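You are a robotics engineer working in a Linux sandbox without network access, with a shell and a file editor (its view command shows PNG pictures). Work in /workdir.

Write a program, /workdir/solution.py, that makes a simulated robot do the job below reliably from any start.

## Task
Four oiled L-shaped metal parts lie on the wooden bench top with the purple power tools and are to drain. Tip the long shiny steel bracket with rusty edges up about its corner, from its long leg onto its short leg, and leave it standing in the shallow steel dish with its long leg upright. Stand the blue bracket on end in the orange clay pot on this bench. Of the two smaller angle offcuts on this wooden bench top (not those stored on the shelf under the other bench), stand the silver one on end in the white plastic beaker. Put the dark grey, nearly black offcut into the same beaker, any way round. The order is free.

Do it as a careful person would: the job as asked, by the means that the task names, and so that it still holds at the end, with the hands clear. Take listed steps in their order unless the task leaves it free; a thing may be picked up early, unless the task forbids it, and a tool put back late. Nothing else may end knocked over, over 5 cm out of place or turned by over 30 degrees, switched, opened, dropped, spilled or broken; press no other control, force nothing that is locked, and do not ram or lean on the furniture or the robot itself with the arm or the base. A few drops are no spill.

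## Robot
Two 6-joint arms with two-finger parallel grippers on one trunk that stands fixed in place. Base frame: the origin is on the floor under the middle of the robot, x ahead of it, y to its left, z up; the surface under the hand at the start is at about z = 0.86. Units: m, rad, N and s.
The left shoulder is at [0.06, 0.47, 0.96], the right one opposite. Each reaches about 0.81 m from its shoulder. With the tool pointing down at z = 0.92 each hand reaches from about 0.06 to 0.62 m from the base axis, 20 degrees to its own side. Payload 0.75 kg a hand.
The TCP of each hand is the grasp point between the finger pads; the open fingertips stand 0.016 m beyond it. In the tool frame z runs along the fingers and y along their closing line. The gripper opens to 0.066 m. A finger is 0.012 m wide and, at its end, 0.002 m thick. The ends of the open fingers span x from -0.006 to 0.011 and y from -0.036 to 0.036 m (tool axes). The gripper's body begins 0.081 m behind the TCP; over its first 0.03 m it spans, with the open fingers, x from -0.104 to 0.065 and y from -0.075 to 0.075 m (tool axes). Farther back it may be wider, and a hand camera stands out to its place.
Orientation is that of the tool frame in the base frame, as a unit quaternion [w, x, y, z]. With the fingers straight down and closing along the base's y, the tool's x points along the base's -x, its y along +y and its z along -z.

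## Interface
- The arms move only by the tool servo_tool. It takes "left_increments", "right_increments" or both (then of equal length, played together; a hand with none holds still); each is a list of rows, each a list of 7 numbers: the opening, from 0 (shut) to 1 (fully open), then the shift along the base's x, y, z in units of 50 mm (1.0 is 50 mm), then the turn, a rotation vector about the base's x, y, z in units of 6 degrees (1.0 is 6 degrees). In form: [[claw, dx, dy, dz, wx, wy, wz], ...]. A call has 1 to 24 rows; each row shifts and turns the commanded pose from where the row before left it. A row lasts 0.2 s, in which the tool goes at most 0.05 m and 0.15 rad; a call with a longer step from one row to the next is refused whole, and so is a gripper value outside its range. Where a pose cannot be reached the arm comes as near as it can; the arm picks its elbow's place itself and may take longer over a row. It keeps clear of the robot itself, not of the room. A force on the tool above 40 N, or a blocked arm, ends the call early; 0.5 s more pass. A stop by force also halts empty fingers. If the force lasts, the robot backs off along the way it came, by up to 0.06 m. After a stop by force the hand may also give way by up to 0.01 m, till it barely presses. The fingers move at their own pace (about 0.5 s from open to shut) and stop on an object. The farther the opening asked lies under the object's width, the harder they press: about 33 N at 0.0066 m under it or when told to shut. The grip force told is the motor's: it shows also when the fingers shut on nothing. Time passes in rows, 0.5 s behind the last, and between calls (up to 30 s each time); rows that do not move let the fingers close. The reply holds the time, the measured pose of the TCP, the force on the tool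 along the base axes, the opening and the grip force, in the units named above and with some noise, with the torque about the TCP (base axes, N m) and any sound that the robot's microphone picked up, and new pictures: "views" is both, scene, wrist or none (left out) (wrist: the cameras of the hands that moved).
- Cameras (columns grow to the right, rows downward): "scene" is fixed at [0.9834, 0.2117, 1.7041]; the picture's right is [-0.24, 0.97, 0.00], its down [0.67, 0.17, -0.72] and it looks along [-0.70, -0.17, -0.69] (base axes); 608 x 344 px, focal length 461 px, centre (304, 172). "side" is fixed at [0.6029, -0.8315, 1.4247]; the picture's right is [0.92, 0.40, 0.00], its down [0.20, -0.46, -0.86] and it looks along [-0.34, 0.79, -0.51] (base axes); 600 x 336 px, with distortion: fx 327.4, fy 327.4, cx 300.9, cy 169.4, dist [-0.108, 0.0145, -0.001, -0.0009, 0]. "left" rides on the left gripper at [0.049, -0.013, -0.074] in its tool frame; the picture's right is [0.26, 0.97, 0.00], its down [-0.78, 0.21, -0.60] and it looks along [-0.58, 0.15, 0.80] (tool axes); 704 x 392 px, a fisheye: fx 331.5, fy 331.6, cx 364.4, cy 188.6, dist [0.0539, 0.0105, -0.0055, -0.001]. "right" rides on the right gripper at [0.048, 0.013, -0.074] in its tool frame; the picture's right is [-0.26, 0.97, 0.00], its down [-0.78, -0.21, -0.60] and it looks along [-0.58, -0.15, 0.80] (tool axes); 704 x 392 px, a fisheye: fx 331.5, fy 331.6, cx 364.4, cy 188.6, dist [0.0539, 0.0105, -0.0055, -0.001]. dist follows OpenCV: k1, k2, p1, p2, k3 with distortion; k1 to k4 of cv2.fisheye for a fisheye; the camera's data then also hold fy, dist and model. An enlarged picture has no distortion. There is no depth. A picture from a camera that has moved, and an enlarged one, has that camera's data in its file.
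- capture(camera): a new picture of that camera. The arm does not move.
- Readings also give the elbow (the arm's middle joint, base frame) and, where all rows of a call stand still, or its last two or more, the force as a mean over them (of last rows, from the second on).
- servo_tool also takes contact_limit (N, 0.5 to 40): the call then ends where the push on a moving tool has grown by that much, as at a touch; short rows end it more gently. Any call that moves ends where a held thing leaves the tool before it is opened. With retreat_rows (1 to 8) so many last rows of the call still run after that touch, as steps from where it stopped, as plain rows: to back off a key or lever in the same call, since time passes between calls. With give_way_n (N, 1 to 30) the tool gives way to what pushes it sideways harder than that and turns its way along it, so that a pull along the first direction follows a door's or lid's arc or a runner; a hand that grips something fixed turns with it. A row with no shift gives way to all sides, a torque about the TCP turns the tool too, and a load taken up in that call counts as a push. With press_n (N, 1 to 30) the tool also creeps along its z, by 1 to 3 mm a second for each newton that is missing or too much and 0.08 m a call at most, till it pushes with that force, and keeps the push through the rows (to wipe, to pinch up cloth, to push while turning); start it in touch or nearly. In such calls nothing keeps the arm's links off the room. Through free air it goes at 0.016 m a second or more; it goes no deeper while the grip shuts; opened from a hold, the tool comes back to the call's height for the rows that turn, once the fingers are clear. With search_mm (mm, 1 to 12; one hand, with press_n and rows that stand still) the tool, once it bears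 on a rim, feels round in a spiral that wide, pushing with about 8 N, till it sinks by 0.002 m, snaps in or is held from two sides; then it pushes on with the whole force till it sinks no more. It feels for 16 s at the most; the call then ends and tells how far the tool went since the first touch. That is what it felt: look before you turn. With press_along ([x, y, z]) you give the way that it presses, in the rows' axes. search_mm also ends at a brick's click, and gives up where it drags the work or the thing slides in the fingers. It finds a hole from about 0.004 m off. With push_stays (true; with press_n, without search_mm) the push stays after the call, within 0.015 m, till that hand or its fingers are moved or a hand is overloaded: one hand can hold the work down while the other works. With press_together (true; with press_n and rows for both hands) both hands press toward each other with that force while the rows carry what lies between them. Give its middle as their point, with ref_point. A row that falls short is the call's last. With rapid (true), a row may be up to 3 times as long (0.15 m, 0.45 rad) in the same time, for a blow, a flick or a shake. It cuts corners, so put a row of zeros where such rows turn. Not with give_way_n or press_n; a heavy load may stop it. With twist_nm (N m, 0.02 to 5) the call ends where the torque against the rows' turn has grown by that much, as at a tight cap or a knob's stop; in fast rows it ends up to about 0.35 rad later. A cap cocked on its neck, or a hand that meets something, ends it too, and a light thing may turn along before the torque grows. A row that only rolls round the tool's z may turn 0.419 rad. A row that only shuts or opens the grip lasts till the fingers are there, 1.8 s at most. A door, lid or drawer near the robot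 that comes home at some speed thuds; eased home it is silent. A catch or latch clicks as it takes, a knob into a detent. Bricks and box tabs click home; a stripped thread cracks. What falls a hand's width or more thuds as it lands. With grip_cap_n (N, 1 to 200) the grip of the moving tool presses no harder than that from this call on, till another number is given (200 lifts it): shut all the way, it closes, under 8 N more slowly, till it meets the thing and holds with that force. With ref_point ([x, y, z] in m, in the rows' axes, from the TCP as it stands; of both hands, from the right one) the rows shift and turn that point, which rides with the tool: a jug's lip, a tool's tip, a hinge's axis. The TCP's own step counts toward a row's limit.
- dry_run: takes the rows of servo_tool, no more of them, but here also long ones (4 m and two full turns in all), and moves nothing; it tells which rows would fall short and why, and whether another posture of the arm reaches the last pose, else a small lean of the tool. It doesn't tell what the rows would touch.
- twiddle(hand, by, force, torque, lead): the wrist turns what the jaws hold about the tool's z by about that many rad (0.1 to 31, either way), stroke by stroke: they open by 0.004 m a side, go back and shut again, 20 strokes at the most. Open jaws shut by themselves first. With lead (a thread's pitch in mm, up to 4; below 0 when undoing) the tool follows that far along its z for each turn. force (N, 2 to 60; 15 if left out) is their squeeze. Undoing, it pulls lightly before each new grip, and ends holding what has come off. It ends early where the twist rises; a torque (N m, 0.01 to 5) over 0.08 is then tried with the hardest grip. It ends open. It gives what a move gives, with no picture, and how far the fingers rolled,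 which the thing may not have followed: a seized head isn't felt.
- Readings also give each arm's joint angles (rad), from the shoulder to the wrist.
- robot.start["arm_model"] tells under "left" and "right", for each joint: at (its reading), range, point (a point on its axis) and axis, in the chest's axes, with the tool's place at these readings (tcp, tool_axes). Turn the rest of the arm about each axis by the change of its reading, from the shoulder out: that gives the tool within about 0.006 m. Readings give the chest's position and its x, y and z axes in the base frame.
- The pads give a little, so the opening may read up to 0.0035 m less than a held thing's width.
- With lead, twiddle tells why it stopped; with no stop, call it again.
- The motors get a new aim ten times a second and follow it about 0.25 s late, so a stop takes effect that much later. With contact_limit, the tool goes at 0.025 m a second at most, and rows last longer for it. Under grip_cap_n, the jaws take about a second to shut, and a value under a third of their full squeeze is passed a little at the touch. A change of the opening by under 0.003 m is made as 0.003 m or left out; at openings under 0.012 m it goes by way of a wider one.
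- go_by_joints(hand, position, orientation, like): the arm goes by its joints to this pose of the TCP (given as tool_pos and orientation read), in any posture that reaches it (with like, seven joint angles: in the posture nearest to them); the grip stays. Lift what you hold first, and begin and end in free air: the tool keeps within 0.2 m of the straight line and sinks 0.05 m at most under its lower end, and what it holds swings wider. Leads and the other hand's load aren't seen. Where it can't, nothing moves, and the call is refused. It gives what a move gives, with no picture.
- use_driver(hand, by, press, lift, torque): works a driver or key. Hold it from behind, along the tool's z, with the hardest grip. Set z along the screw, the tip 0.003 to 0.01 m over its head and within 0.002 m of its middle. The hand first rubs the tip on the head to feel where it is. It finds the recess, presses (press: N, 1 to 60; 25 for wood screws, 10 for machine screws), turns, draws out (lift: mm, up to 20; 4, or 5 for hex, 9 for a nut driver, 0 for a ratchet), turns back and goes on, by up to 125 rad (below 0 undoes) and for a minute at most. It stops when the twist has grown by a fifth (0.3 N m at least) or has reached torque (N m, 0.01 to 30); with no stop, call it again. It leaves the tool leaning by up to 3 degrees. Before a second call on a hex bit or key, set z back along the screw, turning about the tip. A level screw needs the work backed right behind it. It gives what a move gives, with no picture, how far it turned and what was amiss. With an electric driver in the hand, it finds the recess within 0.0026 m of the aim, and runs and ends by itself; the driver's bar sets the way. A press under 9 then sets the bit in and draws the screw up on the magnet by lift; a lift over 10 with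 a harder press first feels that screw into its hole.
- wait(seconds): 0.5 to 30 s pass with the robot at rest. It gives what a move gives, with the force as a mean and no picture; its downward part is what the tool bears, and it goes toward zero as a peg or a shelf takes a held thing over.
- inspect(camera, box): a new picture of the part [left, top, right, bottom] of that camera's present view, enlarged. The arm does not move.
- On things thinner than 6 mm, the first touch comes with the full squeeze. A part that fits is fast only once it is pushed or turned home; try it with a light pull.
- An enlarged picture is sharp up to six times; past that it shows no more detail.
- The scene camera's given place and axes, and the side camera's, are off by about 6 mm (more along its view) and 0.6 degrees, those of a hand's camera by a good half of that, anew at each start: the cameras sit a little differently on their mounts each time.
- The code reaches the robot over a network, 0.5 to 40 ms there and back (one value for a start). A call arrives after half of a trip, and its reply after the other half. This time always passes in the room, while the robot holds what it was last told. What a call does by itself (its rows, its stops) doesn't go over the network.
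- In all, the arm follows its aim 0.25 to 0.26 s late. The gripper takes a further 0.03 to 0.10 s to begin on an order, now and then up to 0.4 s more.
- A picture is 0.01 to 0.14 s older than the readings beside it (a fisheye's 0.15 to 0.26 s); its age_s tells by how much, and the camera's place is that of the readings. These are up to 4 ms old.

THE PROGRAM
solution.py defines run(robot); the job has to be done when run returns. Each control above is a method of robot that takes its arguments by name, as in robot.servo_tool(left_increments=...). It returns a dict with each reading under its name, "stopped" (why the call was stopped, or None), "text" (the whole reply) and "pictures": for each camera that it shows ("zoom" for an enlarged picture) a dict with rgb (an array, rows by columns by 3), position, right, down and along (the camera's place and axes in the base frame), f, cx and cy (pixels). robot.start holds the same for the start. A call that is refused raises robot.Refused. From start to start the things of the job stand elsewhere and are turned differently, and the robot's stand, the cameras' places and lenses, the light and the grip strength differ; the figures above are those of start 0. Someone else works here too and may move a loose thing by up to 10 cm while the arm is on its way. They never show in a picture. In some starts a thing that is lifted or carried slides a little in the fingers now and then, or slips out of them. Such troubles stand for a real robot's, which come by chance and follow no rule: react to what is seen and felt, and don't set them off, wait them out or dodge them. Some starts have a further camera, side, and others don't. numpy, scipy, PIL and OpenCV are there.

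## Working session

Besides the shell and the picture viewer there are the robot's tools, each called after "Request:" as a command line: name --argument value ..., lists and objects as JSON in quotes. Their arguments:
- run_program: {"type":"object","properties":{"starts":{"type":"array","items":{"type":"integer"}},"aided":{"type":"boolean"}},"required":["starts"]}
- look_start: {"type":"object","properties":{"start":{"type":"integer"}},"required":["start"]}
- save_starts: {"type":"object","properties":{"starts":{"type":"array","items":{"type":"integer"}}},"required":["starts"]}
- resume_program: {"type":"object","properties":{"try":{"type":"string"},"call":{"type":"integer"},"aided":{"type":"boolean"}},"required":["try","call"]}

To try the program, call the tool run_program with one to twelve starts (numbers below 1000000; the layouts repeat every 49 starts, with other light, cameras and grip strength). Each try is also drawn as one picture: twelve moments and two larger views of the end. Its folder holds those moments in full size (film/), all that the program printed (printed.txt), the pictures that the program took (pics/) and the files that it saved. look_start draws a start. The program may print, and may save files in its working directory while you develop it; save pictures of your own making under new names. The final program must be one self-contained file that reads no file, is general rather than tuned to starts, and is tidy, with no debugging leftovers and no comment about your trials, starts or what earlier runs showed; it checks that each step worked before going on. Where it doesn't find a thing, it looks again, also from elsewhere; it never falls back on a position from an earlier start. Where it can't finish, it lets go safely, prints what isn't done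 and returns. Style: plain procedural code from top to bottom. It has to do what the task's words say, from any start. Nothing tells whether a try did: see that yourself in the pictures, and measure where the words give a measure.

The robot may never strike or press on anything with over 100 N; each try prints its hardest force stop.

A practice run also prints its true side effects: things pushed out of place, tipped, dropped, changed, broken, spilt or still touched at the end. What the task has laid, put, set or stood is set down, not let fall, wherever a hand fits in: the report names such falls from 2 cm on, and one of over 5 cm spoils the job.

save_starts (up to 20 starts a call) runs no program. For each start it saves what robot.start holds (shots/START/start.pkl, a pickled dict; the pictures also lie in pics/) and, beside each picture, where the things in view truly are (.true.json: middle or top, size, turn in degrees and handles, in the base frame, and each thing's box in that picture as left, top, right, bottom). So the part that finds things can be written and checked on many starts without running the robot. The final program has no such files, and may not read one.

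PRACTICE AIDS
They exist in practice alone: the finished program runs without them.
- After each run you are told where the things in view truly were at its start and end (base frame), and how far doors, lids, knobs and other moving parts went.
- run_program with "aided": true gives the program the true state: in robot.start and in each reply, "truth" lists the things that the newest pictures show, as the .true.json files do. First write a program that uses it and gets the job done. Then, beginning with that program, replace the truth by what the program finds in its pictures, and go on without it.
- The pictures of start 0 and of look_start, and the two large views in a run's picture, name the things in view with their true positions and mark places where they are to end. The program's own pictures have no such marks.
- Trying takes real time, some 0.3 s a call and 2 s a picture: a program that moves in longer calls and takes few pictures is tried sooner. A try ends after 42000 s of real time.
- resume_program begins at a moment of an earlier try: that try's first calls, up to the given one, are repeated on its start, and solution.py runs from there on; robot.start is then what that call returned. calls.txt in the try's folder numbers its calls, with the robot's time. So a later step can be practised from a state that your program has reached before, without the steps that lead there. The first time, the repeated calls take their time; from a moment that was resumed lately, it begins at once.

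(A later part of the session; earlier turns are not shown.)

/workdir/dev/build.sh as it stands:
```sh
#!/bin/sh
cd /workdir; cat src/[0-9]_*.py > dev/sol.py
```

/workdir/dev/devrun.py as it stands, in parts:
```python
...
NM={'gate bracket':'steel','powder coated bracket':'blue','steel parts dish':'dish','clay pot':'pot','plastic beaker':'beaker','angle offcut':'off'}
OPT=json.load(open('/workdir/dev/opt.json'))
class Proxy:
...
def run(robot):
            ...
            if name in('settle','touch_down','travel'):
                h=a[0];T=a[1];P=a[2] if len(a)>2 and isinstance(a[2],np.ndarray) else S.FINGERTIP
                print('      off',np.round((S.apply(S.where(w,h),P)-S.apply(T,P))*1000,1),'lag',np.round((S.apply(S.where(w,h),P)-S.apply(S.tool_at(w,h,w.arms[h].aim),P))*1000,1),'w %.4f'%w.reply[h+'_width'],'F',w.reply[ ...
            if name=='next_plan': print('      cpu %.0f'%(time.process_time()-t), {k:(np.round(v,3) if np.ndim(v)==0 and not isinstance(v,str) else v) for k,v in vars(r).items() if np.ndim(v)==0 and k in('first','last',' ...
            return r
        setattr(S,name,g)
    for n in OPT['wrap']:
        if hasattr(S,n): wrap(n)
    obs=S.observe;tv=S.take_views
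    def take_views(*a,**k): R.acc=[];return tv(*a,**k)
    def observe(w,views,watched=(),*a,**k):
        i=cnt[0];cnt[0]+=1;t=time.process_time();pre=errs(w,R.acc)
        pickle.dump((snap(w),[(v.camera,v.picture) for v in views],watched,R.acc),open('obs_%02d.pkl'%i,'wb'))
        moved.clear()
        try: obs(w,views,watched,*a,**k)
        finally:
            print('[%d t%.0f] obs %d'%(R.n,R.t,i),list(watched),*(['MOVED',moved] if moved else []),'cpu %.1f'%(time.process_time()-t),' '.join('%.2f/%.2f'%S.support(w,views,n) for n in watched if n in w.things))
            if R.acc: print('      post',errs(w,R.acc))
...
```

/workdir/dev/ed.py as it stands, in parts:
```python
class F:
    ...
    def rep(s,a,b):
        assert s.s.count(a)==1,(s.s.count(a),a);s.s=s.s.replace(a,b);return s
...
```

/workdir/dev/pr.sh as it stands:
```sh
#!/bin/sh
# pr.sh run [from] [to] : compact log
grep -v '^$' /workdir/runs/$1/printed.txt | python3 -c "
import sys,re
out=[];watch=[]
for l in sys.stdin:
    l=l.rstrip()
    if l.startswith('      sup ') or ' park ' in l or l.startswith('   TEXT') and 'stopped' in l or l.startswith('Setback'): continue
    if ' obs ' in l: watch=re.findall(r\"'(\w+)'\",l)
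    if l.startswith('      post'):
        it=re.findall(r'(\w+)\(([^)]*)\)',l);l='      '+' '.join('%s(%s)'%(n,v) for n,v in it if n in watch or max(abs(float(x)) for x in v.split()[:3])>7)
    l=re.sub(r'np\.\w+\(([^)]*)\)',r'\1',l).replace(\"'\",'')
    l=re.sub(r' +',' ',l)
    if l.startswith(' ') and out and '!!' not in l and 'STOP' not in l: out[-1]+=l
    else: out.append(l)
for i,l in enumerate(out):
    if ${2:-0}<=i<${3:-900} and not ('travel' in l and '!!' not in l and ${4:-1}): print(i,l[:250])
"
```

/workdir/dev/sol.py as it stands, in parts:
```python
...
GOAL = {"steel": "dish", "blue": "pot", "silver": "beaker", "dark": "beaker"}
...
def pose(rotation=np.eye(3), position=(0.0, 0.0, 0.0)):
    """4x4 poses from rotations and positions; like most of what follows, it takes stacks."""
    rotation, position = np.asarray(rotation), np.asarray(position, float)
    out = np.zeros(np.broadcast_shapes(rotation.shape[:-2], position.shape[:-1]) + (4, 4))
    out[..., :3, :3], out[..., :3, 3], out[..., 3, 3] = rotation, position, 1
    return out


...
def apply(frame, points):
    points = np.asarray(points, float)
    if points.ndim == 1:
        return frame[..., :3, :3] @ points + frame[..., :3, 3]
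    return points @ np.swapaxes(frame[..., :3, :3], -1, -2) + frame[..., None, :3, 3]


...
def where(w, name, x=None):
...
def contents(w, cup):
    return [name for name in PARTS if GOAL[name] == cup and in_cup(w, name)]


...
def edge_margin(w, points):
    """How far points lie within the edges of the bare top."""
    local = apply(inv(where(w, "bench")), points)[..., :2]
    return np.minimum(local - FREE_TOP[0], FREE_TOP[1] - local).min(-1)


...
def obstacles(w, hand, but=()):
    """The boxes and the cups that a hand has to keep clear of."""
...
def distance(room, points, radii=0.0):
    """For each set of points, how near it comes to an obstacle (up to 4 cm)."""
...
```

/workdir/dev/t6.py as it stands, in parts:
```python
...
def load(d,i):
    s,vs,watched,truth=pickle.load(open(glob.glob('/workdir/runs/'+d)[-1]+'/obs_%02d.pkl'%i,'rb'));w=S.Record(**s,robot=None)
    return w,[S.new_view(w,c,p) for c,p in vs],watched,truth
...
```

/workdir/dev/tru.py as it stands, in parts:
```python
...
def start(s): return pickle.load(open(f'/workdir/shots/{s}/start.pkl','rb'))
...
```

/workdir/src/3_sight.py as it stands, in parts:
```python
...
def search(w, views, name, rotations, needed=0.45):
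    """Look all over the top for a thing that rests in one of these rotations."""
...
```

```bash
cd /workdir/dev; for f in q44 q45 q46 q47 q9; do echo "--- $f"; cat $f.py; done; cat t6.py | head -30; ls ../runs/022_start161 | head -5; ls ../runs/022_start161/film; sed -n 17,26p ../runs/022_start161/calls.txt | cut -c1-200
```

```text
--- q44
# phantom test: drop a part that stands in its cup from what is known and search the top for it
import sys,glob,os,importlib,pickle,time,numpy as np
S=importlib.import_module(sys.argv[1]);sys.modules['sol']=S
rng=np.random.default_rng(1);n=0
for run in sorted(sum([glob.glob('/workdir/runs/%s_start*'%r) for r in sys.argv[2].split(',')],[])):
    for f in sorted(glob.glob(run+'/obs_*.pkl')):
        s,vs,wa,tr=pickle.load(open(f,'rb'));w=S.Record(**s,robot=None)
        names=[n for n in wa if n in S.PARTS and S.in_cup(w,n)]
        if not names or any(t.hand for t in w.things.values()): continue
        name=names[0];V=[S.new_view(w,c,p) for c,p in vs];S.update(w,V,list(w.things));own=S.support(w,V,name);P=S.where(w,name)
        w.things.pop(name);n+=1
        F=S.search(w,V,name,S.resting_poses(name))
        if F is not None:
            S.set_thing(w,name,F,S.LYING);S.update(w,V,[name])
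            print(os.path.basename(run),f[-6:-4],name,'own %.2f/%.2f'%own,'found %.2f/%.2f'%S.support(w,V,name),'dist %.3f'%np.linalg.norm(S.apply(F,S.middle_of(name))-S.apply(P,S.middle_of(name))),'up',np.round(F[2,:3],1),'incup',S.in_cup(w,name),flush=True)
print('cases',n)
--- q45
# a part fallen into its cup: is it found there?
import sys,glob,os,pickle,numpy as np,sol as S
rng=np.random.default_rng(1);n=ok=0
for run in sorted(glob.glob('/workdir/runs/%s_start*'%sys.argv[1])):
    for f in sorted(glob.glob(run+'/obs_*.pkl')):
        s,vs,wa,tr=pickle.load(open(f,'rb'));w=S.Record(**s,robot=None)
        names=[n for n in wa if n in S.PARTS and S.in_cup(w,n)]
        if not names or any(t.hand for t in w.things.values()) or rng.random()>.45: continue
        name=names[0];V=[S.new_view(w,c,p) for c,p in vs];S.update(w,V,list(w.things));own=S.support(w,V,name);P=S.where(w,name)
        w.things.pop(name);n+=1
        P0=S.twist(rng.standard_normal(6)*(.004,.004,0,0,0,.1),S.apply(P,S.middle_of(name)))@S.raised(P,.1)
        S.find_in_cup(w,V,name,P0);a=name in w.things and S.in_cup(w,name);S.find_fallen(w,V,name)
        if S.in_cup(w,name) and S.shifted(P,S.where(w,name),name)<.015: ok+=1
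        else: print(os.path.basename(run),f[-6:-4],name,'own %.2f/%.2f'%own,a,S.in_cup(w,name),name in w.things and ('%.2f/%.2f'%S.support(w,V,name),round(S.shifted(P,S.where(w,name),name),3)),flush=True)
print('cases',n,ok)
--- q46
import sys,t6,pickle
from viz import *
w,V,wa,tr=t6.load('022_start161',3);S.observe(w,V,wa)
L=pickle.load(open('/workdir/runs/022_start161/log.pkl','rb'))
n,k,kw,r=[l for l in L if l[0]==19][0]
T=S.where(w,'left');B=S.where(w,'beaker');print(B[:3,3])
w4,V4,wa4,tr4=t6.load('022_start161',4);print([(t['name'],t['centre'],t['yaw'],t['tilt']) for t in tr4 if 'beaker' in t['name']])
for row in kw['left_increments']:
    T=S.pose(S.rotation_of(np.array(row[4:])*6*S.DEG)@T[:3,:3],T[:3,3]+np.array(row[1:4])*.05)
    cl=[S.hand_clearance(S.Record(solids=[],cups=[('beaker',S.pose(position=(0,-d,0))@B)]),'left',T[None],.02)[0] for d in (0,.03,.05,.08,.1)]
    body=S.apply(T,S.BODY[:,:3]);print(np.round(T[:3,3],3),'lowest body %.3f'%(body[:,2]-S.BODY[:,3]).min(),np.round(cl,3))
S.update(w4,V4,list(w4.things));print({n:np.round(S.support(w4,V4,n),2) for n in w4.things})
print(S.search(w4,V4,'beaker',[np.eye(3)],.3))
--- q47
# replan logged carries: python q47.py module run  -> lowest edge margin, height, risk
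import sys,glob,os,importlib,pickle,time,numpy as np
S=importlib.import_module(sys.argv[1]);import sol as N
out=[]
for run in sorted(glob.glob('/workdir/runs/%s_start*'%sys.argv[2])):
    fs=sorted(glob.glob(run+'/obs_*.pkl'));prev=None
    for f in fs:
        s=pickle.load(open(f,'rb'))[0];w2=S.Record(**s,robot=None)
        if prev is not None:
            w=prev
            for h in S.HANDS:
                n=S.load_of(w,h)
                if n and S.load_of(w2,h)==n and S.height_of(n,S.where(w,n))>.012 and np.linalg.norm((S.where(w,n)-S.where(w2,n))[:2,3])>.06:
                    up=n in S.BRACKETS and abs(S.long_axis(n,S.where(w,n))[2])>.9;t=time.process_time()
                    p=S.find_path(w,h,S.read_joints(w2,h),up);t=time.process_time()-t
                    if p is None: print('none',os.path.basename(run),f[-6:-4],n);continue
                    q=S.paced(h,np.vstack([S.read_joints(w,h),p]),.022);P=S.apply(S.tool_at(w,h,q)@S.inv(S.grip_on(w,n)),S.middle_of(n));m=N.edge_margin(w,P)
                    out.append((m.min(),min(m[0],m[-1])-m.min(),P[:,2].max()-.86,len(q),N.fall_risk(w,P).sum(),t))
        prev=w2
o=np.array(out);print(len(o));np.set_printoptions(precision=3,suppress=True)
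for k,n in enumerate(('margin','nearer','height','rows','risk','cpu')): print(n,np.percentile(o[:,k],[0,5,25,50,75,95,100]))
--- q9
import sys,pickle,numpy as np
sys.path.insert(0,'/workdir/dev')
import sol as S
from types import SimpleNamespace as R
run,a,b=sys.argv[1],int(sys.argv[2]),int(sys.argv[3])
L=pickle.load(open(f'/workdir/runs/{run}/log.pkl','rb'))
np.set_printoptions(linewidth=200,suppress=True,precision=2)
for n,k,kw,r in L:
    if a<=n<=b and k=='servo_tool':
        h='left' if 'left_increments' in kw else 'right'
        rows=np.array(kw[h+'_increments']);w=R(reply=r)
        print(n,'t%.1f'%r['t'],h[0],len(rows),'cmd',rows[:,1:4].sum(0)*50,'pos',np.array(r[h+'_tool_pos'])*1000,'q',np.degrees(S.read_joints(w,h)),'F',r[h+'_wrist_force'],r['stopped'] or '')
from viz import *
import pickle,tru,glob
def load(d,i):
    s,vs,watched,truth=pickle.load(open(glob.glob('/workdir/runs/'+d)[-1]+'/obs_%02d.pkl'%i,'rb'));w=S.Record(**s,robot=None)
    return w,[S.new_view(w,c,p) for c,p in vs],watched,truth
if __name__=='__main__':
    w,views,_,tr=load('010_start37',4);S.observe(w,views);th=tru.truth(37)
    print(th['silver'][:3,3],S.where(w,'bench')[:3,3],S.has_room(w,'silver',th['silver']))
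    for F in S.likely_poses(w,views,'silver',[np.eye(3)],8): print(F[:3,3].round(3),F[:2,0].round(2))
    S.set_thing(w,'silver',th['silver'],S.LYING);S.update(w,views,['silver']);print(S.support(w,views,'silver'))
calls.txt
film
film.png
log.pkl
obs_00.jpg
00_0s.png
01_35s.png
02_58s.png
03_82s.png
04_120s.png
05_159s.png
06_189s.png
07_239s.png
08_302s.png
09_376s.png
10_445s.png
11_538s.png
17 29.0 s inspect
18 29.0 s capture
19 34.6 s servo_tool
20 34.6 s inspect
21 34.6 s inspect
22 34.6 s capture
23 37.3 s servo_tool
24 38.8 s servo_tool
25 40.9 s servo_tool
26 40.9 s inspect
```

```bash
cd /workdir/dev; export OMP_NUM_THREADS=1 OPENBLAS_NUM_THREADS=1; python q46.py
```

```text
[0.40407851 0.28733554 0.86032892]
[('plastic beaker', [0.407, 0.181, 0.937], 173.0, 9), ('plastic beaker', [0.407, 0.181, 0.937], 173.0, 9), ('plastic beaker', [0.407, 0.181, 0.937], 173.0, 9)]
[0.449 0.378 1.083] lowest body 1.139 [0.04 0.04 0.04 0.04 0.04]
[0.45  0.365 1.079] lowest body 1.138 [0.04 0.04 0.04 0.04 0.04]
[0.45  0.347 1.075] lowest body 1.136 [0.04 0.04 0.04 0.04 0.04]
[0.45  0.324 1.071] lowest body 1.134 [0.04 0.04 0.04 0.04 0.04]
[0.449 0.297 1.067] lowest body 1.131 [0.04 0.04 0.04 0.04 0.04]
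[0.446 0.266 1.065] lowest body 1.124 [0.04 0.04 0.04 0.04 0.04]
[0.442 0.235 1.066] lowest body 1.117 [0.04 0.04 0.04 0.04 0.04]
[0.436 0.206 1.063] lowest body 1.108 [0.04 0.04 0.04 0.04 0.04]
[0.428 0.183 1.04 ] lowest body 1.079 [0.04  0.023 0.02  0.022 0.028]
[0.42  0.16  1.021] lowest body 1.054 [ 0.04   0.024  0.01  -0.     0.01 ]
[0.411 0.137 1.002] lowest body 1.029 [ 0.032  0.022  0.01  -0.001 -0.001]
[0.401 0.114 0.984] lowest body 1.004 [ 0.025  0.004  0.002 -0.001 -0.001]
[0.392 0.095 0.967] lowest body 0.981 [ 0.035  0.006 -0.012 -0.017 -0.017]
[0.383 0.08  0.952] lowest body 0.961 [ 0.04   0.019 -0.    -0.017 -0.016]
[0.376 0.068 0.94 ] lowest body 0.945 [ 0.04   0.03   0.011 -0.017 -0.017]
[0.37  0.059 0.931] lowest body 0.933 [ 0.04   0.028  0.012 -0.011 -0.018]
[0.366 0.053 0.923] lowest body 0.924 [ 0.04   0.026  0.009 -0.015 -0.027]
[0.366 0.053 0.923] lowest body 0.924 [ 0.04   0.026  0.009 -0.015 -0.027]
{'bench': array([0.25, 0.62]), 'pot': array([0.17, 0.97]), 'beaker': array([0.37, 0.02]), 'blue': array([0.58, 0.94]), 'dark': array([1.2 , 0.81]), 'dish': array([0., 0.]), 'steel': array([0.68, 0.94]), 'silver': array([1.25, 0.93])}
[[ 0.99999983 -0.00019647  0.00054288  0.41096451]
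 [ 0.00019633  0.99999995  0.00026133  0.1916547 ]
 [-0.00054294 -0.00026122  0.99999982  0.86011246]
 [ 0.          0.          0.          1.        ]]
```

```bash
cd /workdir; sh dev/pr.sh 022_start159 72 104 0 | cut -c1-220; echo; sh dev/pr.sh 022_start167 58 92 0 | cut -c1-220
```

```text
72 [169 t240] settle left off [0.6 0.4 1. ] lag [0.6 0.6 0.9] w 0.0624 F [14.0, 3.5, -3.4] calls-> 171
73 [173 t242] obs 24 [blue] cpu 0.5 0.66/0.97 blue(-2 -0 1 y-0) corner [289 378 -1]
74 [174 t244] settle left off [0.3 0.4 1. ] lag [0.2 0.5 0.7] w 0.0624 F [3.2, 2.2, 5.4] calls-> 174
75 [174 t244] touch_down left off [ 1.2 -0.4 0.2] lag [ 0.9 -0.9 1. ] w 0.0625 F [-0.7, 2.1, 10.3] calls-> 183
76 [184 t258] tip_up tip blue left c1.3
77 [187 t260] obs 25 [blue] cpu 0.6 0.63/0.87 blue(-1 -0 1 t32/32) corner [287 376 0] grip [84 0 7] up 58
78 [191 t264] obs 26 [blue] cpu 0.9 0.74/0.74 blue(-1 -0 1 t64/64) corner [287 375 0] grip [83 -1 8] up 26
79 [195 t269] obs 27 [blue] cpu 0.9 0.76/0.68 blue(-1 -1 1 t90/90) corner [286 374 0] grip [84 -1 8] up 0
80 [200 t273] obs 28 [blue] cpu 0.9 0.88/0.67 blue(-1 -0 1 t89/89) corner [283 373 24] grip [82 -1 8] up 1
81 [200 t273] stand_in_cup tip blue left c1.3
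82 [200 t273] travel left off [0.4 0.7 1.3] lag [ 0.5 -0.5 0.9] w 0.0395 F [-16.3, 12.1, -10.0] calls-> 201
83 [204 t278] obs 29 [blue, pot] cpu 1.3 0.90/0.64 1.22/0.86 pot(-0 -1 0) blue(0 -0 1 t90/90) corner [446 247 117] grip [83 -1 8] up 1
84 [205 t281] settle left off [ 1.2 -0.4 1.1] lag [ 1.3 -0.4 1.1] w 0.0395 F [18.4, -16.4, 7.8] calls-> 205
85 [208 t281] obs 30 [blue, pot] cpu 1.1 0.84/0.67 1.21/0.88 pot(-0 -0 0) blue(-0 0 1 t90/90) corner [447 245 112] grip [84 -1 8] up 0
86 [209 t285] settle left off [ 0.2 1.4 -0.8] lag [ 0.1 1.1 -0.4] w 0.0395 F [-11.6, 10.7, -6.1] calls-> 211
87 [211 t287] touch_down left
88  !! touch_down: felt nothing underneath
89  !! stand_in_cup: felt nothing underneath
90 [238 t312] get_clear
91 [240 t315] stand_in_cup tip blue left c1.3
92 [240 t315] travel left off [ 0.8 -1.6 -0.5] lag [ 0.9 -1.5 -0.5] w 0.0395 F [-14.3, 15.6, -12.6] calls-> 241
93 [244 t319] obs 31 [blue, pot] MOVED [blue] cpu 3.6 0.80/0.91 1.20/0.88 pot(0 -1 0) blue(0 -1 1 t82/82) corner [438 241 135] grip [64 -1 9] up 9
94 [244 t319] travel left off [-0.8 -1.2 1.7] lag [-0.4 -0.9 1.8] w 0.0395 F [1.6, -1.6, 2.9] calls-> 245
95 [248 t324] obs 32 [blue, pot] cpu 1.2 0.77/0.93 1.13/0.89 pot(-0 -1 0) blue(-0 -0 1 t90/90) corner [433 247 119] grip [65 -1 9] up 1
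96 [249 t327] settle left off [ 0.2 -0.5 -0.8] lag [ 0.3 -0.5 -0.7] w 0.0395 F [1.6, -3.8, 3.9] calls-> 249
97 [252 t327] obs 33 [blue, pot] cpu 1.1 0.76/0.91 1.10/0.89 pot(-0 -1 0) blue(-0 -1 1 t90/90) corner [433 249 110] grip [65 -1 9] up 0
98 [253 t331] settle left off [0.2 1. 0.3] lag [0.5 1.1 0.5] w 0.0395 F [2.7, -3.6, 5.3] calls-> 253
99 [253 t331] touch_down left off [1.3 1.7 5.9] lag [1.1 0.6 0.9] w 0.0395 F [3.5, -4.9, 6.7] calls-> 260
100 [260 t338] let_go left
101 [265 t345] check_cup left pot blue
102 [265 t345] travel left off [-0.7 -0.7 2.7] lag [-0.6 -0.7 2.8] w 0.0660 F [-1.8, 1.5, -10.0] calls-> 266
103 [269 t347] obs 34 [pot, blue] cpu 1.2 1.35/0.90 0.82/0.66 pot(-0 -0 0) blue(0 -1 0 t89/89) up 2

58 [124 t175] settle left off [-0.1 0.8 0.4] lag [-0. 0.7 -0. ] w 0.0623 F [1.3, -3.2, 6.8] calls-> 124
59 [124 t175] touch_down left off [ 1.2 1.5 -0.2] lag [1.3 0.7 0.8] w 0.0630 F [-2.8, -2.7, 13.6] calls-> 133
60 [134 t190] tip_up tip blue left c1.2
61 [137 t194] obs 20 [blue] cpu 0.3 0.55/0.92 blue(2 2 0 t32/32) corner [372 514 0] grip [81 1 4] up 58
62 [140 t198] obs 21 [blue] cpu 0.3 0.58/0.96 blue(3 2 1 t63/63) corner [372 518 0] grip [81 1 6] up 27
63 [143 t201] obs 22 [blue] cpu 0.4 0.64/0.72 blue(3 1 1 t90/90) corner [373 519 0] grip [81 1 6] up 0
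64 [147 t204] obs 23 [blue] cpu 0.4 0.62/0.72 blue(3 1 1 t91/90) corner [371 519 24] grip [81 1 6] up 1
65 [147 t204] stand_in_cup tip blue left c1.2
66 [147 t204] travel left off [-0.1 1.2 -1. ] lag [ 0.4 1.5 -1.4] w 0.0396 F [-19.7, 5.1, -8.9] calls-> 148
67 [151 t209] obs 24 [blue, pot] cpu 0.8 0.52/0.91 1.02/0.89 pot(2 1 0) blue(2 1 1 t90/90) corner [425 275 115] grip [81 1 6] up 1
68 [152 t211] settle left off [ 0.1 -1.6 0.1] lag [ 0.1 -1.6 0. ] w 0.0396 F [23.2, -3.1, 3.6] calls-> 152
69 [155 t211] obs 25 [blue, pot] cpu 0.8 0.53/0.90 1.00/0.89 pot(2 1 0) blue(2 1 0 t90/90) corner [424 272 112] grip [81 1 6] up 1
70 [156 t214] settle left off [-0.4 -0.2 -1.2] lag [-0.4 -0.2 -1.2] w 0.0396 F [-0.3, 1.5, 3.0] calls-> 157
71 [157 t215] touch_down left
72  !! touch_down: felt nothing underneath
73  !! stand_in_cup: felt nothing underneath
74 [179 t236] get_clear
75 [181 t238] stand_in_cup tip blue left c1.2
76 [181 t238] travel left off [ 1.1 2.4 -0.4] lag [ 1.2 2.4 -0.5] w 0.0396 F [3.6, -2.0, -8.5] calls-> 182
77 [185 t243] obs 26 [blue, pot] MOVED [blue] cpu 3.0 0.70/0.91 1.00/0.88 pot(2 1 0) blue(2 1 1 t83/83) corner [433 280 142] grip [56 1 5] up 7
78  !! stand_in_cup: no way into the clay pot
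79 [185 t243] get_clear
80 [187 t249] lay_down tip blue left c1.2
81 [187 t249] travel left off [-0.4 -2.3 1.7] lag [-0.5 -1.5 2. ] w 0.0396 F [9.5, -9.9, -2.8] calls-> 190
82 [193 t262] obs 27 [blue] cpu 1.0 0.78/0.96 blue(1 1 0 t90/90) corner [372 387 41] grip [56 2 3] up 0
83 [194 t266] settle left off [ 0.5 -0.2 -1. ] lag [ 0.5 0.1 -1.1] w 0.0396 F [-0.6, -1.4, 5.4] calls-> 194
84 [194 t266] touch_down left off [ 2.3 -0. 0.3] lag [1.7 0.2 0.7] w 0.0396 F [1.2, 0.5, 1.6] calls-> 202
85 [202 t273] let_go left
86 [210 t280] obs 28 [blue] cpu 1.0 0.90/0.95 blue(2 1 -0 t90/90) corner [375 389 0] up 0
87 [210 t280] next_plan cpu 1 {opening: 0.062, slide: 0.0, facing: 1, first: -0.524, last: -0.524}
88 [210 t280] pick tip blue left c1.5
89 [210 t280] travel left off [-0.2 -0.9 0.5] lag [-0.2 -0.7 0.5] w 0.0619 F [-10.4, 2.5, -6.1] calls-> 211
90 [214 t285] obs 29 [blue] cpu 1.0 0.69/0.95 blue(2 1 -0 t90/90) corner [375 389 0] up 0
91 [215 t288] settle left off [0.7 0.3 1.5] lag [0.7 0.4 1.4] w 0.0619 F [1.1, -0.6, 8.4] calls-> 215
```

```bash
cd /workdir; python dev/q9.py 022_start159 209 240 | cut -c1-190; echo; python dev/q9.py 022_start167 156 181 | cut -c1-190
```

```text
209 t284.7 l 10 cmd [  3.53  -3.07 -97.32] pos [437.2 232.5 991. ] q [ 42.24  17.55  82.64 -23.16  81.65 -83.2 ] F [3.2, -3.0, 4.6] 
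210 t285.6 l 2 cmd [4.8  1.18 3.1 ] pos [439.4 235.3 989.5] q [ 41.74  17.75  82.61 -23.08  81.58 -84.24] F [-9.5, 6.6, -3.2] 
211 t286.6 l 2 cmd [-0.88 -1.87  1.28] pos [439.5 235.3 990.1] q [ 41.72  17.72  82.52 -23.04  81.65 -83.89] F [-11.6, 10.7, -6.1] 
212 t287.5 l 2 cmd [-1.79  1.67 -5.69] pos [440.1 234.6 989.3] q [ 41.72  17.72  82.67 -23.04  81.21 -83.51] F [3.5, -3.1, 4.6] 
213 t288.5 l 2 cmd [ 0.09  0.06 -1.97] pos [439.8 235.  987.2] q [ 41.77  17.75  83.07 -23.21  80.9  -83.28] F [0.7, -1.1, 3.5] 
214 t289.4 l 2 cmd [ 0.09  0.06 -1.97] pos [439.7 234.2 985.6] q [ 41.84  17.83  83.26 -23.18  80.58 -83.1 ] F [2.1, -2.0, 4.9] 
215 t290.4 l 2 cmd [ 0.09  0.06 -1.97] pos [439.9 234.2 983.5] q [ 41.8   17.84  83.63 -23.17  80.08 -83.12] F [2.0, -3.3, 5.0] 
216 t291.3 l 2 cmd [ 0.1   0.06 -1.97] pos [440.1 233.8 981.7] q [ 41.82  17.99  83.75 -23.18  79.83 -82.99] F [1.8, -2.7, 5.2] 
217 t292.3 l 2 cmd [ 0.1   0.06 -1.96] pos [439.8 234.2 979.7] q [ 41.78  18.08  84.   -23.14  79.65 -82.93] F [4.1, -3.9, 4.3] 
218 t293.2 l 2 cmd [ 0.1   0.06 -1.96] pos [439.9 233.9 978.7] q [ 41.83  18.06  84.24 -23.24  79.31 -82.86] F [2.2, -2.9, 7.0] 
219 t294.2 l 2 cmd [ 0.05  0.02 -1.99] pos [439.9 234.6 977.6] q [ 41.82  18.08  84.46 -23.39  79.17 -82.65] F [3.0, -3.6, 7.7] 
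220 t295.1 l 2 cmd [ 0.03 -0.01 -2.  ] pos [440.5 235.  977. ] q [ 41.85  18.16  84.53 -23.68  79.08 -82.57] F [2.4, -3.6, 10.4] 
221 t296.1 l 2 cmd [ 0.03 -0.01 -2.  ] pos [441.2 236.  976.5] q [ 41.82  18.08  84.83 -24.03  78.76 -82.41] F [3.4, -6.1, 13.4] 
222 t297.0 l 2 cmd [ 0.03 -0.   -2.  ] pos [441.6 236.4 976.1] q [ 41.75  18.11  84.87 -24.04  78.67 -82.45] F [4.4, -5.7, 15.3] 
223 t297.9 l 2 cmd [ 0.02 -0.02 -2.  ] pos [442.2 236.9 975.5] q [ 41.74  18.1   85.06 -24.28  78.41 -82.42] F [5.8, -6.6, 17.2] 
224 t298.9 l 2 cmd [ 0.03 -0.01 -2.  ] pos [443.1 237.9 974.8] q [ 41.57  18.15  85.12 -24.31  78.27 -82.38] F [4.2, -5.2, 17.3] 
225 t299.8 l 2 cmd [ 0.02 -0.01 -2.  ] pos [443.8 238.5 974.4] q [ 41.52  18.06  85.38 -24.52  77.91 -82.37] F [4.4, -3.7, 17.9] 
226 t300.8 l 2 cmd [ 0.03 -0.01 -2.  ] pos [444.7 239.6 973.3] q [ 41.43  18.08  85.63 -24.78  77.59 -82.12] F [5.3, -2.4, 19.2] 
227 t301.7 l 2 cmd [ 0.03 -0.   -2.  ] pos [445.9 240.6 972.2] q [ 41.24  18.1   85.83 -24.87  77.19 -82.04] F [4.3, -2.4, 17.4] 
228 t302.7 l 2 cmd [ 0.03 -0.01 -2.  ] pos [447.2 242.7 970.5] q [ 41.01  18.06  86.29 -25.14  76.66 -82.  ] F [6.5, -0.3, 17.7] 
229 t303.6 l 2 cmd [ 0.03  0.   -2.  ] pos [448.3 243.7 969.6] q [ 40.85  18.03  86.53 -25.25  76.24 -82.11] F [3.9, -0.1, 17.0] 
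230 t304.6 l 2 cmd [ 0.03 -0.01 -2.  ] pos [448.6 244.  968.7] q [ 40.84  18.06  86.69 -25.38  76.02 -82.  ] F [4.1, 2.1, 19.4] 
231 t305.5 l 2 cmd [ 0.02 -0.01 -2.  ] pos [448.7 244.  968.4] q [ 40.9   17.99  86.9  -25.59  75.78 -81.64] F [8.9, -1.4, 23.1] 
232 t306.4 l 2 cmd [ 0.03 -0.01 -2.  ] pos [448.6 243.9 967.3] q [ 40.86  18.    87.07 -25.47  75.53 -81.62] F [6.7, -1.2, 23.5] 
233 t307.4 l 2 cmd [ 0.02 -0.01 -2.  ] pos [448.8 243.8 965.9] q [ 40.87  18.03  87.31 -25.56  75.17 -81.34] F [6.6, -0.4, 24.0] 
234 t308.3 l 2 cmd [ 0.03 -0.01 -2.  ] pos [447.8 242.2 960.2] q [ 40.98  18.46  87.69 -25.31  74.6  -80.89] F [5.6, 0.9, 19.1] 
235 t309.3 l 2 cmd [ 0.03  0.   -2.  ] pos [447.8 242.2 960.1] q [ 41.02  18.45  87.77 -25.42  74.53 -80.79] F [4.9, 0.5, 22.1] 
236 t310.2 l 2 cmd [ 0.02 -0.02 -2.  ] pos [447.7 242.1 959.1] q [ 41.04  18.5   87.89 -25.44  74.38 -80.7 ] F [4.6, -0.7, 23.3] 
237 t311.2 l 2 cmd [ 0.02 -0.02 -2.  ] pos [447.6 242.  958.2] q [ 41.04  18.46  88.11 -25.45  74.09 -80.7 ] F [3.0, 0.1, 23.9] 
238 t312.1 l 2 cmd [ 0.02 -0.01 -2.  ] pos [446.7 240.5 950.8] q [ 41.2   19.03  88.67 -25.38  73.27 -80.3 ] F [2.9, 1.4, 18.0] 
239 t313.3 l 3 cmd [0. 0. 0.] pos [446.7 240.5 950.7] q [ 41.2   19.03  88.69 -25.38  73.25 -80.29] F [2.4, 1.0, 18.0] 
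240 t314.8 l 5 cmd [-0.51 -0.59 49.54] pos [438.6 236.7 966.1] q [ 41.63  18.5   86.03 -23.27  77.79 -82.45] F [-0.8, 1.5, -10.8] 

156 t214.4 l 10 cmd [  3.64   1.63 -94.41] pos [431.1 293.7 983.3] q [ 9.48 20.87 84.75 34.44 93.6  64.17] F [3.3, 0.1, 4.8] 
157 t215.3 l 2 cmd [-1.25 -4.65 -2.03] pos [430.3 291.3 979.8] q [ 9.79 21.15 85.08 34.55 93.17 64.14] F [-0.3, 1.5, 3.0] 
158 t216.2 l 2 cmd [-0.01 -0.04 -1.97] pos [430.6 290.8 978.7] q [ 9.87 21.22 85.14 34.51 92.93 64.11] F [4.2, 0.9, 4.9] 
159 t217.2 l 2 cmd [-0.01 -0.04 -1.97] pos [430.8 290.7 976.8] q [ 9.87 21.44 85.2  34.52 92.81 64.15] F [3.9, 1.2, 5.2] 
160 t218.1 l 2 cmd [-0.01 -0.04 -1.96] pos [430.7 290.4 976.2] q [ 9.95 21.41 85.32 34.44 92.61 64.09] F [6.2, 0.6, 6.4] 
161 t219.0 l 2 cmd [-0.01 -0.05 -1.96] pos [430.5 289.9 976. ] q [ 9.88 21.43 85.47 34.79 92.56 64.02] F [8.3, 0.3, 10.1] 
162 t220.0 l 2 cmd [-0.01 -0.05 -1.96] pos [430.3 289.5 975.6] q [ 9.83 21.39 85.72 35.05 92.35 63.97] F [7.9, 0.3, 11.2] 
163 t220.9 l 2 cmd [-0.   -0.05 -1.96] pos [430.4 288.3 974.9] q [ 9.8  21.46 85.91 35.51 92.11 63.61] F [11.4, -0.6, 14.3] 
164 t221.8 l 2 cmd [-0.   -0.06 -1.96] pos [430.4 287.9 974.7] q [ 9.82 21.47 85.97 35.6  92.03 63.46] F [7.0, 1.5, 15.2] 
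165 t222.8 l 2 cmd [-0.01 -0.06 -1.95] pos [430.4 287.1 974.2] q [ 9.86 21.47 86.12 35.79 91.81 63.24] F [9.4, 0.2, 16.8] 
166 t223.7 l 2 cmd [-0.   -0.06 -1.95] pos [430.6 285.2 972.7] q [10.03 21.45 86.44 36.   91.16 62.64] F [6.6, -0.9, 15.1] 
167 t224.6 l 2 cmd [ 0.   -0.07 -1.95] pos [430.4 285.  971.8] q [10.05 21.38 86.72 36.03 90.84 62.48] F [7.6, -2.1, 14.6] 
168 t225.6 l 2 cmd [-0.   -0.07 -1.95] pos [430.2 285.  970.8] q [10.06 21.4  86.88 36.03 90.68 62.38] F [5.2, -0.9, 15.9] 
169 t226.5 l 2 cmd [-0.   -0.08 -1.94] pos [430.2 284.8 968.3] q [10.08 21.56 87.13 36.04 90.34 62.15] F [6.5, -1.7, 15.5] 
170 t227.4 l 2 cmd [-0.   -0.08 -1.94] pos [430.1 284.7 965.5] q [10.11 21.82 87.31 36.01 90.12 61.97] F [1.2, -0.8, 13.0] 
171 t228.3 l 2 cmd [-0.   -0.08 -1.94] pos [430.2 284.6 963.8] q [10.11 21.85 87.58 36.05 89.73 61.74] F [6.6, -0.9, 15.0] 
172 t229.3 l 2 cmd [ 0.   -0.09 -1.94] pos [430.3 284.2 961.6] q [10.19 22.04 87.7  35.98 89.45 61.75] F [5.9, -0.9, 14.7] 
173 t230.2 l 2 cmd [-0.   -0.05 -1.96] pos [430.1 283.8 959.3] q [10.23 22.14 88.01 36.04 89.06 61.68] F [5.5, -1.1, 14.4] 
174 t231.1 l 2 cmd [-0.   -0.03 -1.97] pos [429.9 283.7 957.2] q [10.24 22.27 88.23 36.05 88.8  61.39] F [5.7, -1.5, 14.6] 
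175 t232.1 l 2 cmd [-0.   -0.03 -1.97] pos [429.8 283.5 955.8] q [10.25 22.35 88.42 36.11 88.57 61.07] F [6.6, -2.6, 14.8] 
176 t233.0 l 2 cmd [-0.   -0.03 -1.97] pos [429.9 283.3 953.3] q [10.28 22.71 88.39 36.09 88.54 61.14] F [3.0, -2.1, 12.8] 
177 t233.9 l 2 cmd [-0.   -0.03 -1.97] pos [430.  283.  950.9] q [10.32 22.91 88.57 36.11 88.22 60.95] F [4.6, -1.9, 14.1] 
178 t234.9 l 2 cmd [-0.   -0.03 -1.97] pos [429.7 282.7 948.9] q [10.38 22.95 88.88 36.09 87.81 60.78] F [5.5, -2.3, 14.3] 
179 t235.8 l 2 cmd [-0.   -0.04 -1.97] pos [429.5 282.7 947. ] q [10.28 23.1  89.16 36.36 87.59 60.4 ] F [5.5, -3.8, 14.9] 
180 t236.9 l 3 cmd [0. 0. 0.] pos [429.3 282.6 946.8] q [10.29 22.98 89.37 36.4  87.36 60.3 ] F [3.8, -2.2, 14.3] 
181 t238.5 l 5 cmd [ 0.84  1.25 46.77] pos [428.3 287.9 965. ] q [10.15 21.93 86.99 34.92 91.01 62.88] F [-1.6, -1.3, -11.6] 
```

```bash
cd /workdir/dev; cat > q48.py <<'E'
# touch-down sequences from the logs
import sys,glob,os,re,pickle,numpy as np
out=[]
for run in sorted(sum([glob.glob('/workdir/runs/%s_start*'%r) for r in ('015','016','017','019','021','022','023')],[])):
    if not os.path.exists(run+'/log.pkl'): continue
    L={l[0]:l for l in pickle.load(open(run+'/log.pkl','rb'))};txt=[l for l in open(run+'/printed.txt').read().split('\n') if l]
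    ctx=''
    for i,l in enumerate(txt):
        m=re.match(r'\[(\d+) t\d+\] (pick|stand_in_cup|lay_down|set_down_here) (\w+) (\w+)',l)
        if m: ctx=m[2][:4]+' '+m[4]
        m=re.match(r'\[(\d+) t\d+\] touch_down (\w+)',l)
        if not m: continue
        a,h=int(m[1]),m[2];nxt=[x for x in txt[i+1:i+5] if 'calls->' in x or '!!' in x][0]
        ok='calls->' in nxt
        b=int(nxt.split('calls->')[1])-1 if ok else int(re.match(r'\[(\d+)',[x for x in txt[i+1:i+9] if x.startswith('[')][0])[1])
        z=np.array([L[k][3][h+'_tool_pos'][2] for k in range(a,b+1)])*1000;F=np.array([L[k][3][h+'_wrist_force'][2] for k in range(a,b+1)])
        off=float(re.search(r'off \[([^\]]*)\]',nxt)[1].split()[2]) if ok else np.nan
        out.append((os.path.basename(run),a,ctx,ok,z,F,off))
pickle.dump(out,open('td.pkl','wb'))
print(len(out),sum(not o[3] for o in out),[(o[0],o[1],o[2]) for o in out if not o[3]])
for n,lim in ((3,1.5),(3,2.0),(4,2.2),(4,2.6),(4,3.0),(5,3.5),(5,4.0)):
    early=[];caught=0
    for r,a,ctx,ok,z,F,off in out:
        for k in range(n,len(z)):
            if z[0]-z[k-n]>2 and z[k-n]-z[k]<lim:
                if not ok: caught+=1
                elif k<len(z)-1: early.append((round(z[k]-z[-1],1),len(z)-1-k,ctx,r,a,round(F[k]),round(F[-1])))
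                break
    early.sort(reverse=True);print(n,lim,'caught',caught,'earlier',len(early),early[:4])
for c in sorted(set(o[2] for o in out)):
    f=[o[5][-1] for o in out if o[2]==c and o[3]];print(c,len(f),'Fend',np.percentile(f,[5,50,95,100]).round(0),'off',np.percentile([o[6] for o in out if o[2]==c and o[3]],[0,5,50,95,100]).round(1))
E
python q48.py
```

```text
673 2 [('022_start159', 211, 'stan blue'), ('022_start167', 157, 'stan blue')]
3 1.5 caught 1 earlier 58 [(np.float64(13.0), 11, 'stan blue', '023_start176', 133, 12, 23), (np.float64(0.7), 3, 'stan blue', '023_start161', 344, 10, 13), (np.float64(0.5), 2, 'stan steel', '017_start111', 51, 14, 23), (np.float64(0.4), 1, 'stan blue', '019_start142', 187, 7, 8)]
3 2.0 caught 2 earlier 132 [(np.float64(13.1), 12, 'stan blue', '023_start176', 133, 10, 23), (np.float64(6.1), 5, 'stan blue', '016_start106', 312, 2, 9), (np.float64(0.7), 3, 'stan blue', '023_start161', 344, 10, 13), (np.float64(0.6), 2, 'stan blue', '023_start171', 276, 10, 13)]
4 2.2 caught 2 earlier 14 [(np.float64(13.0), 11, 'stan blue', '023_start176', 133, 12, 23), (np.float64(0.4), 2, 'stan blue', '023_start161', 344, 10, 13), (np.float64(0.2), 1, 'stan blue', '023_start171', 276, 9, 13), (np.float64(0.2), 1, 'stan blue', '017_start113', 271, 12, 13)]
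4 2.6 caught 2 earlier 21 [(np.float64(13.0), 11, 'stan blue', '023_start176', 133, 12, 23), (np.float64(0.4), 2, 'stan blue', '023_start161', 344, 10, 13), (np.float64(0.2), 1, 'stan blue', '023_start171', 276, 9, 13), (np.float64(0.2), 1, 'stan blue', '019_start145', 181, 9, 9)]
4 3.0 caught 2 earlier 38 [(np.float64(13.0), 11, 'stan blue', '023_start176', 133, 12, 23), (np.float64(5.0), 4, 'stan blue', '016_start106', 312, 5, 9), (np.float64(0.4), 2, 'stan blue', '023_start161', 344, 10, 13), (np.float64(0.3), 1, 'stan blue', '022_start168', 249, 10, 11)]
5 3.5 caught 2 earlier 2 [(np.float64(11.4), 10, 'stan blue', '023_start176', 133, 14, 23), (np.float64(0.5), 1, 'stan blue', '023_start161', 344, 10, 13)]
5 4.0 caught 2 earlier 6 [(np.float64(13.0), 11, 'stan blue', '023_start176', 133, 12, 23), (np.float64(0.5), 1, 'stan blue', '023_start161', 344, 10, 13), (np.float64(0.1), 1, 'stan blue', '023_start180', 357, 13, 15), (np.float64(0.1), 1, 'pick blue', '023_start177', 300, 8, 9)]
lay_ blue 75 Fend [ 6. 10. 18. 24.] off [-0.6 -0.1  0.9  2.7  3.8]
lay_ dark 30 Fend [ 7. 13. 16. 16.] off [-7.9 -1.6 -1.   0.8  3.7]
lay_ silver 29 Fend [11. 15. 17. 17.] off [-2.5 -1.6 -0.3  1.   1.3]
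lay_ steel 38 Fend [ 5. 11. 17. 19.] off [-1.6 -1.1  0.8  3.   4.1]
pick blue 99 Fend [ 9. 14. 30. 35.] off [-2.  -1.5 -0.4  0.9  1.9]
pick silver 2 Fend [10. 12. 13. 13.] off [1.5 1.5 1.9 2.3 2.3]
pick steel 117 Fend [ 9. 15. 20. 23.] off [0.4 1.2 4.  6.  7.6]
stan blue 69 Fend [ 6. 10. 18. 23.] off [-10.9  -2.3   5.5   8.5  13.8]
stan dark 70 Fend [ 8. 10. 13. 14.] off [-3.5 -2.8 -0.8  0.8  3.9]
stan silver 71 Fend [ 9. 12. 14. 17.] off [-4.1 -3.1 -1.   1.6  2.6]
stan steel 71 Fend [ 6. 10. 20. 23.] off [-5.4 -2.6 -0.3  1.   4.3]
```

```bash
cd /workdir/dev; cat ed.py; cat > /tmp/e1.py <<'E'
import sys;sys.path.insert(0,'/workdir/dev')
from ed import F
with F(5) as f:
    f.rep('''    """Lower the tool toward a pose until it stops following, and leave it barely pressing.
    Before it has begun to sink, it may only be friction that holds it."""''',
'''    """Lower the tool toward a pose until it stops, or only creeps on as the wrist gives way, and
    leave it barely pressing. Before it has begun to sink, it may only be friction that holds it."""''')
    f.rep('''        if stalled >= ((2 if near else 3) if sunk else 7) and heights[-1] - height > 0.004:
''','''        stopped = stalled >= ((2 if near else 3) if sunk else 7)
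        creeping = len(heights) > 5 and heights[-5] < min(heights[0] - 0.002, heights[-1] + 0.0025)
        if (stopped or creeping) and heights[-1] - height > 0.004:
''')
E
python /tmp/e1.py; sh build.sh; awk 'length>100' sol.py; python - <<'E'
p='/workdir/dev/devrun.py';s=open(p).read()
s=s.replace("    obs=S.observe;tv=S.take_views\n","""    if OPT.get('inject'):
        rng=np.random.default_rng(int(sum(robot.start['right_tool_pos'])*1e6));sic=S.stand_in_cup;done=set()
        def stand_in_cup(w,plan):
            cup=S.GOAL[plan.name]
            if plan.name not in done and rng.random()<.6:
                for _ in range(60):
                    a=rng.random()*6.283;M=S.pose(position=np.array([np.cos(a),np.sin(a),0])*rng.uniform(.04,.1));T=M@S.where(w,cup);inside=S.contents(w,cup)
                    ring=S.apply(T,np.array([(.06*np.cos(b),.06*np.sin(b),z) for b in np.arange(0,6.3,.4) for z in(.01,.05,.1)]))
                    if S.distance(S.obstacles(w,None,[cup]+inside),ring[None])[0]>.005 and S.edge_margin(w,T[:3,3])>.06:
                        for n in [cup]+inside: w.things[n].frame=M@w.things[n].frame;w.things[n].about=S.apply(M,w.things[n].about)
                        print('   !! INJECT',cup,np.round(M[:2,3],3),inside);break
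            done.add(plan.name);return sic(w,plan)
        S.stand_in_cup=stand_in_cup
    obs=S.observe;tv=S.take_views
""");open(p,'w').write(s)
import json;o=json.load(open('/workdir/dev/opt.json'));o['inject']=1;json.dump(o,open('/workdir/dev/opt.json','w'))
E
```

```text
class F:
    def __init__(s,p): s.p='/workdir/src/'+[f for f in __import__('os').listdir('/workdir/src') if f.startswith(str(p))][0];s.s=open(s.p).read()
    def rep(s,a,b):
        assert s.s.count(a)==1,(s.s.count(a),a);s.s=s.s.replace(a,b);return s
    def between(s,a,b,new):
        i=s.s.index(a);j=s.s.index(b,i) if b else len(s.s);s.s=s.s[:i]+new+s.s[j:];return s
    def __enter__(s): return s
    def __exit__(s,t,*a):
        if t is None: open(s.p,'w').write(s.s)
```

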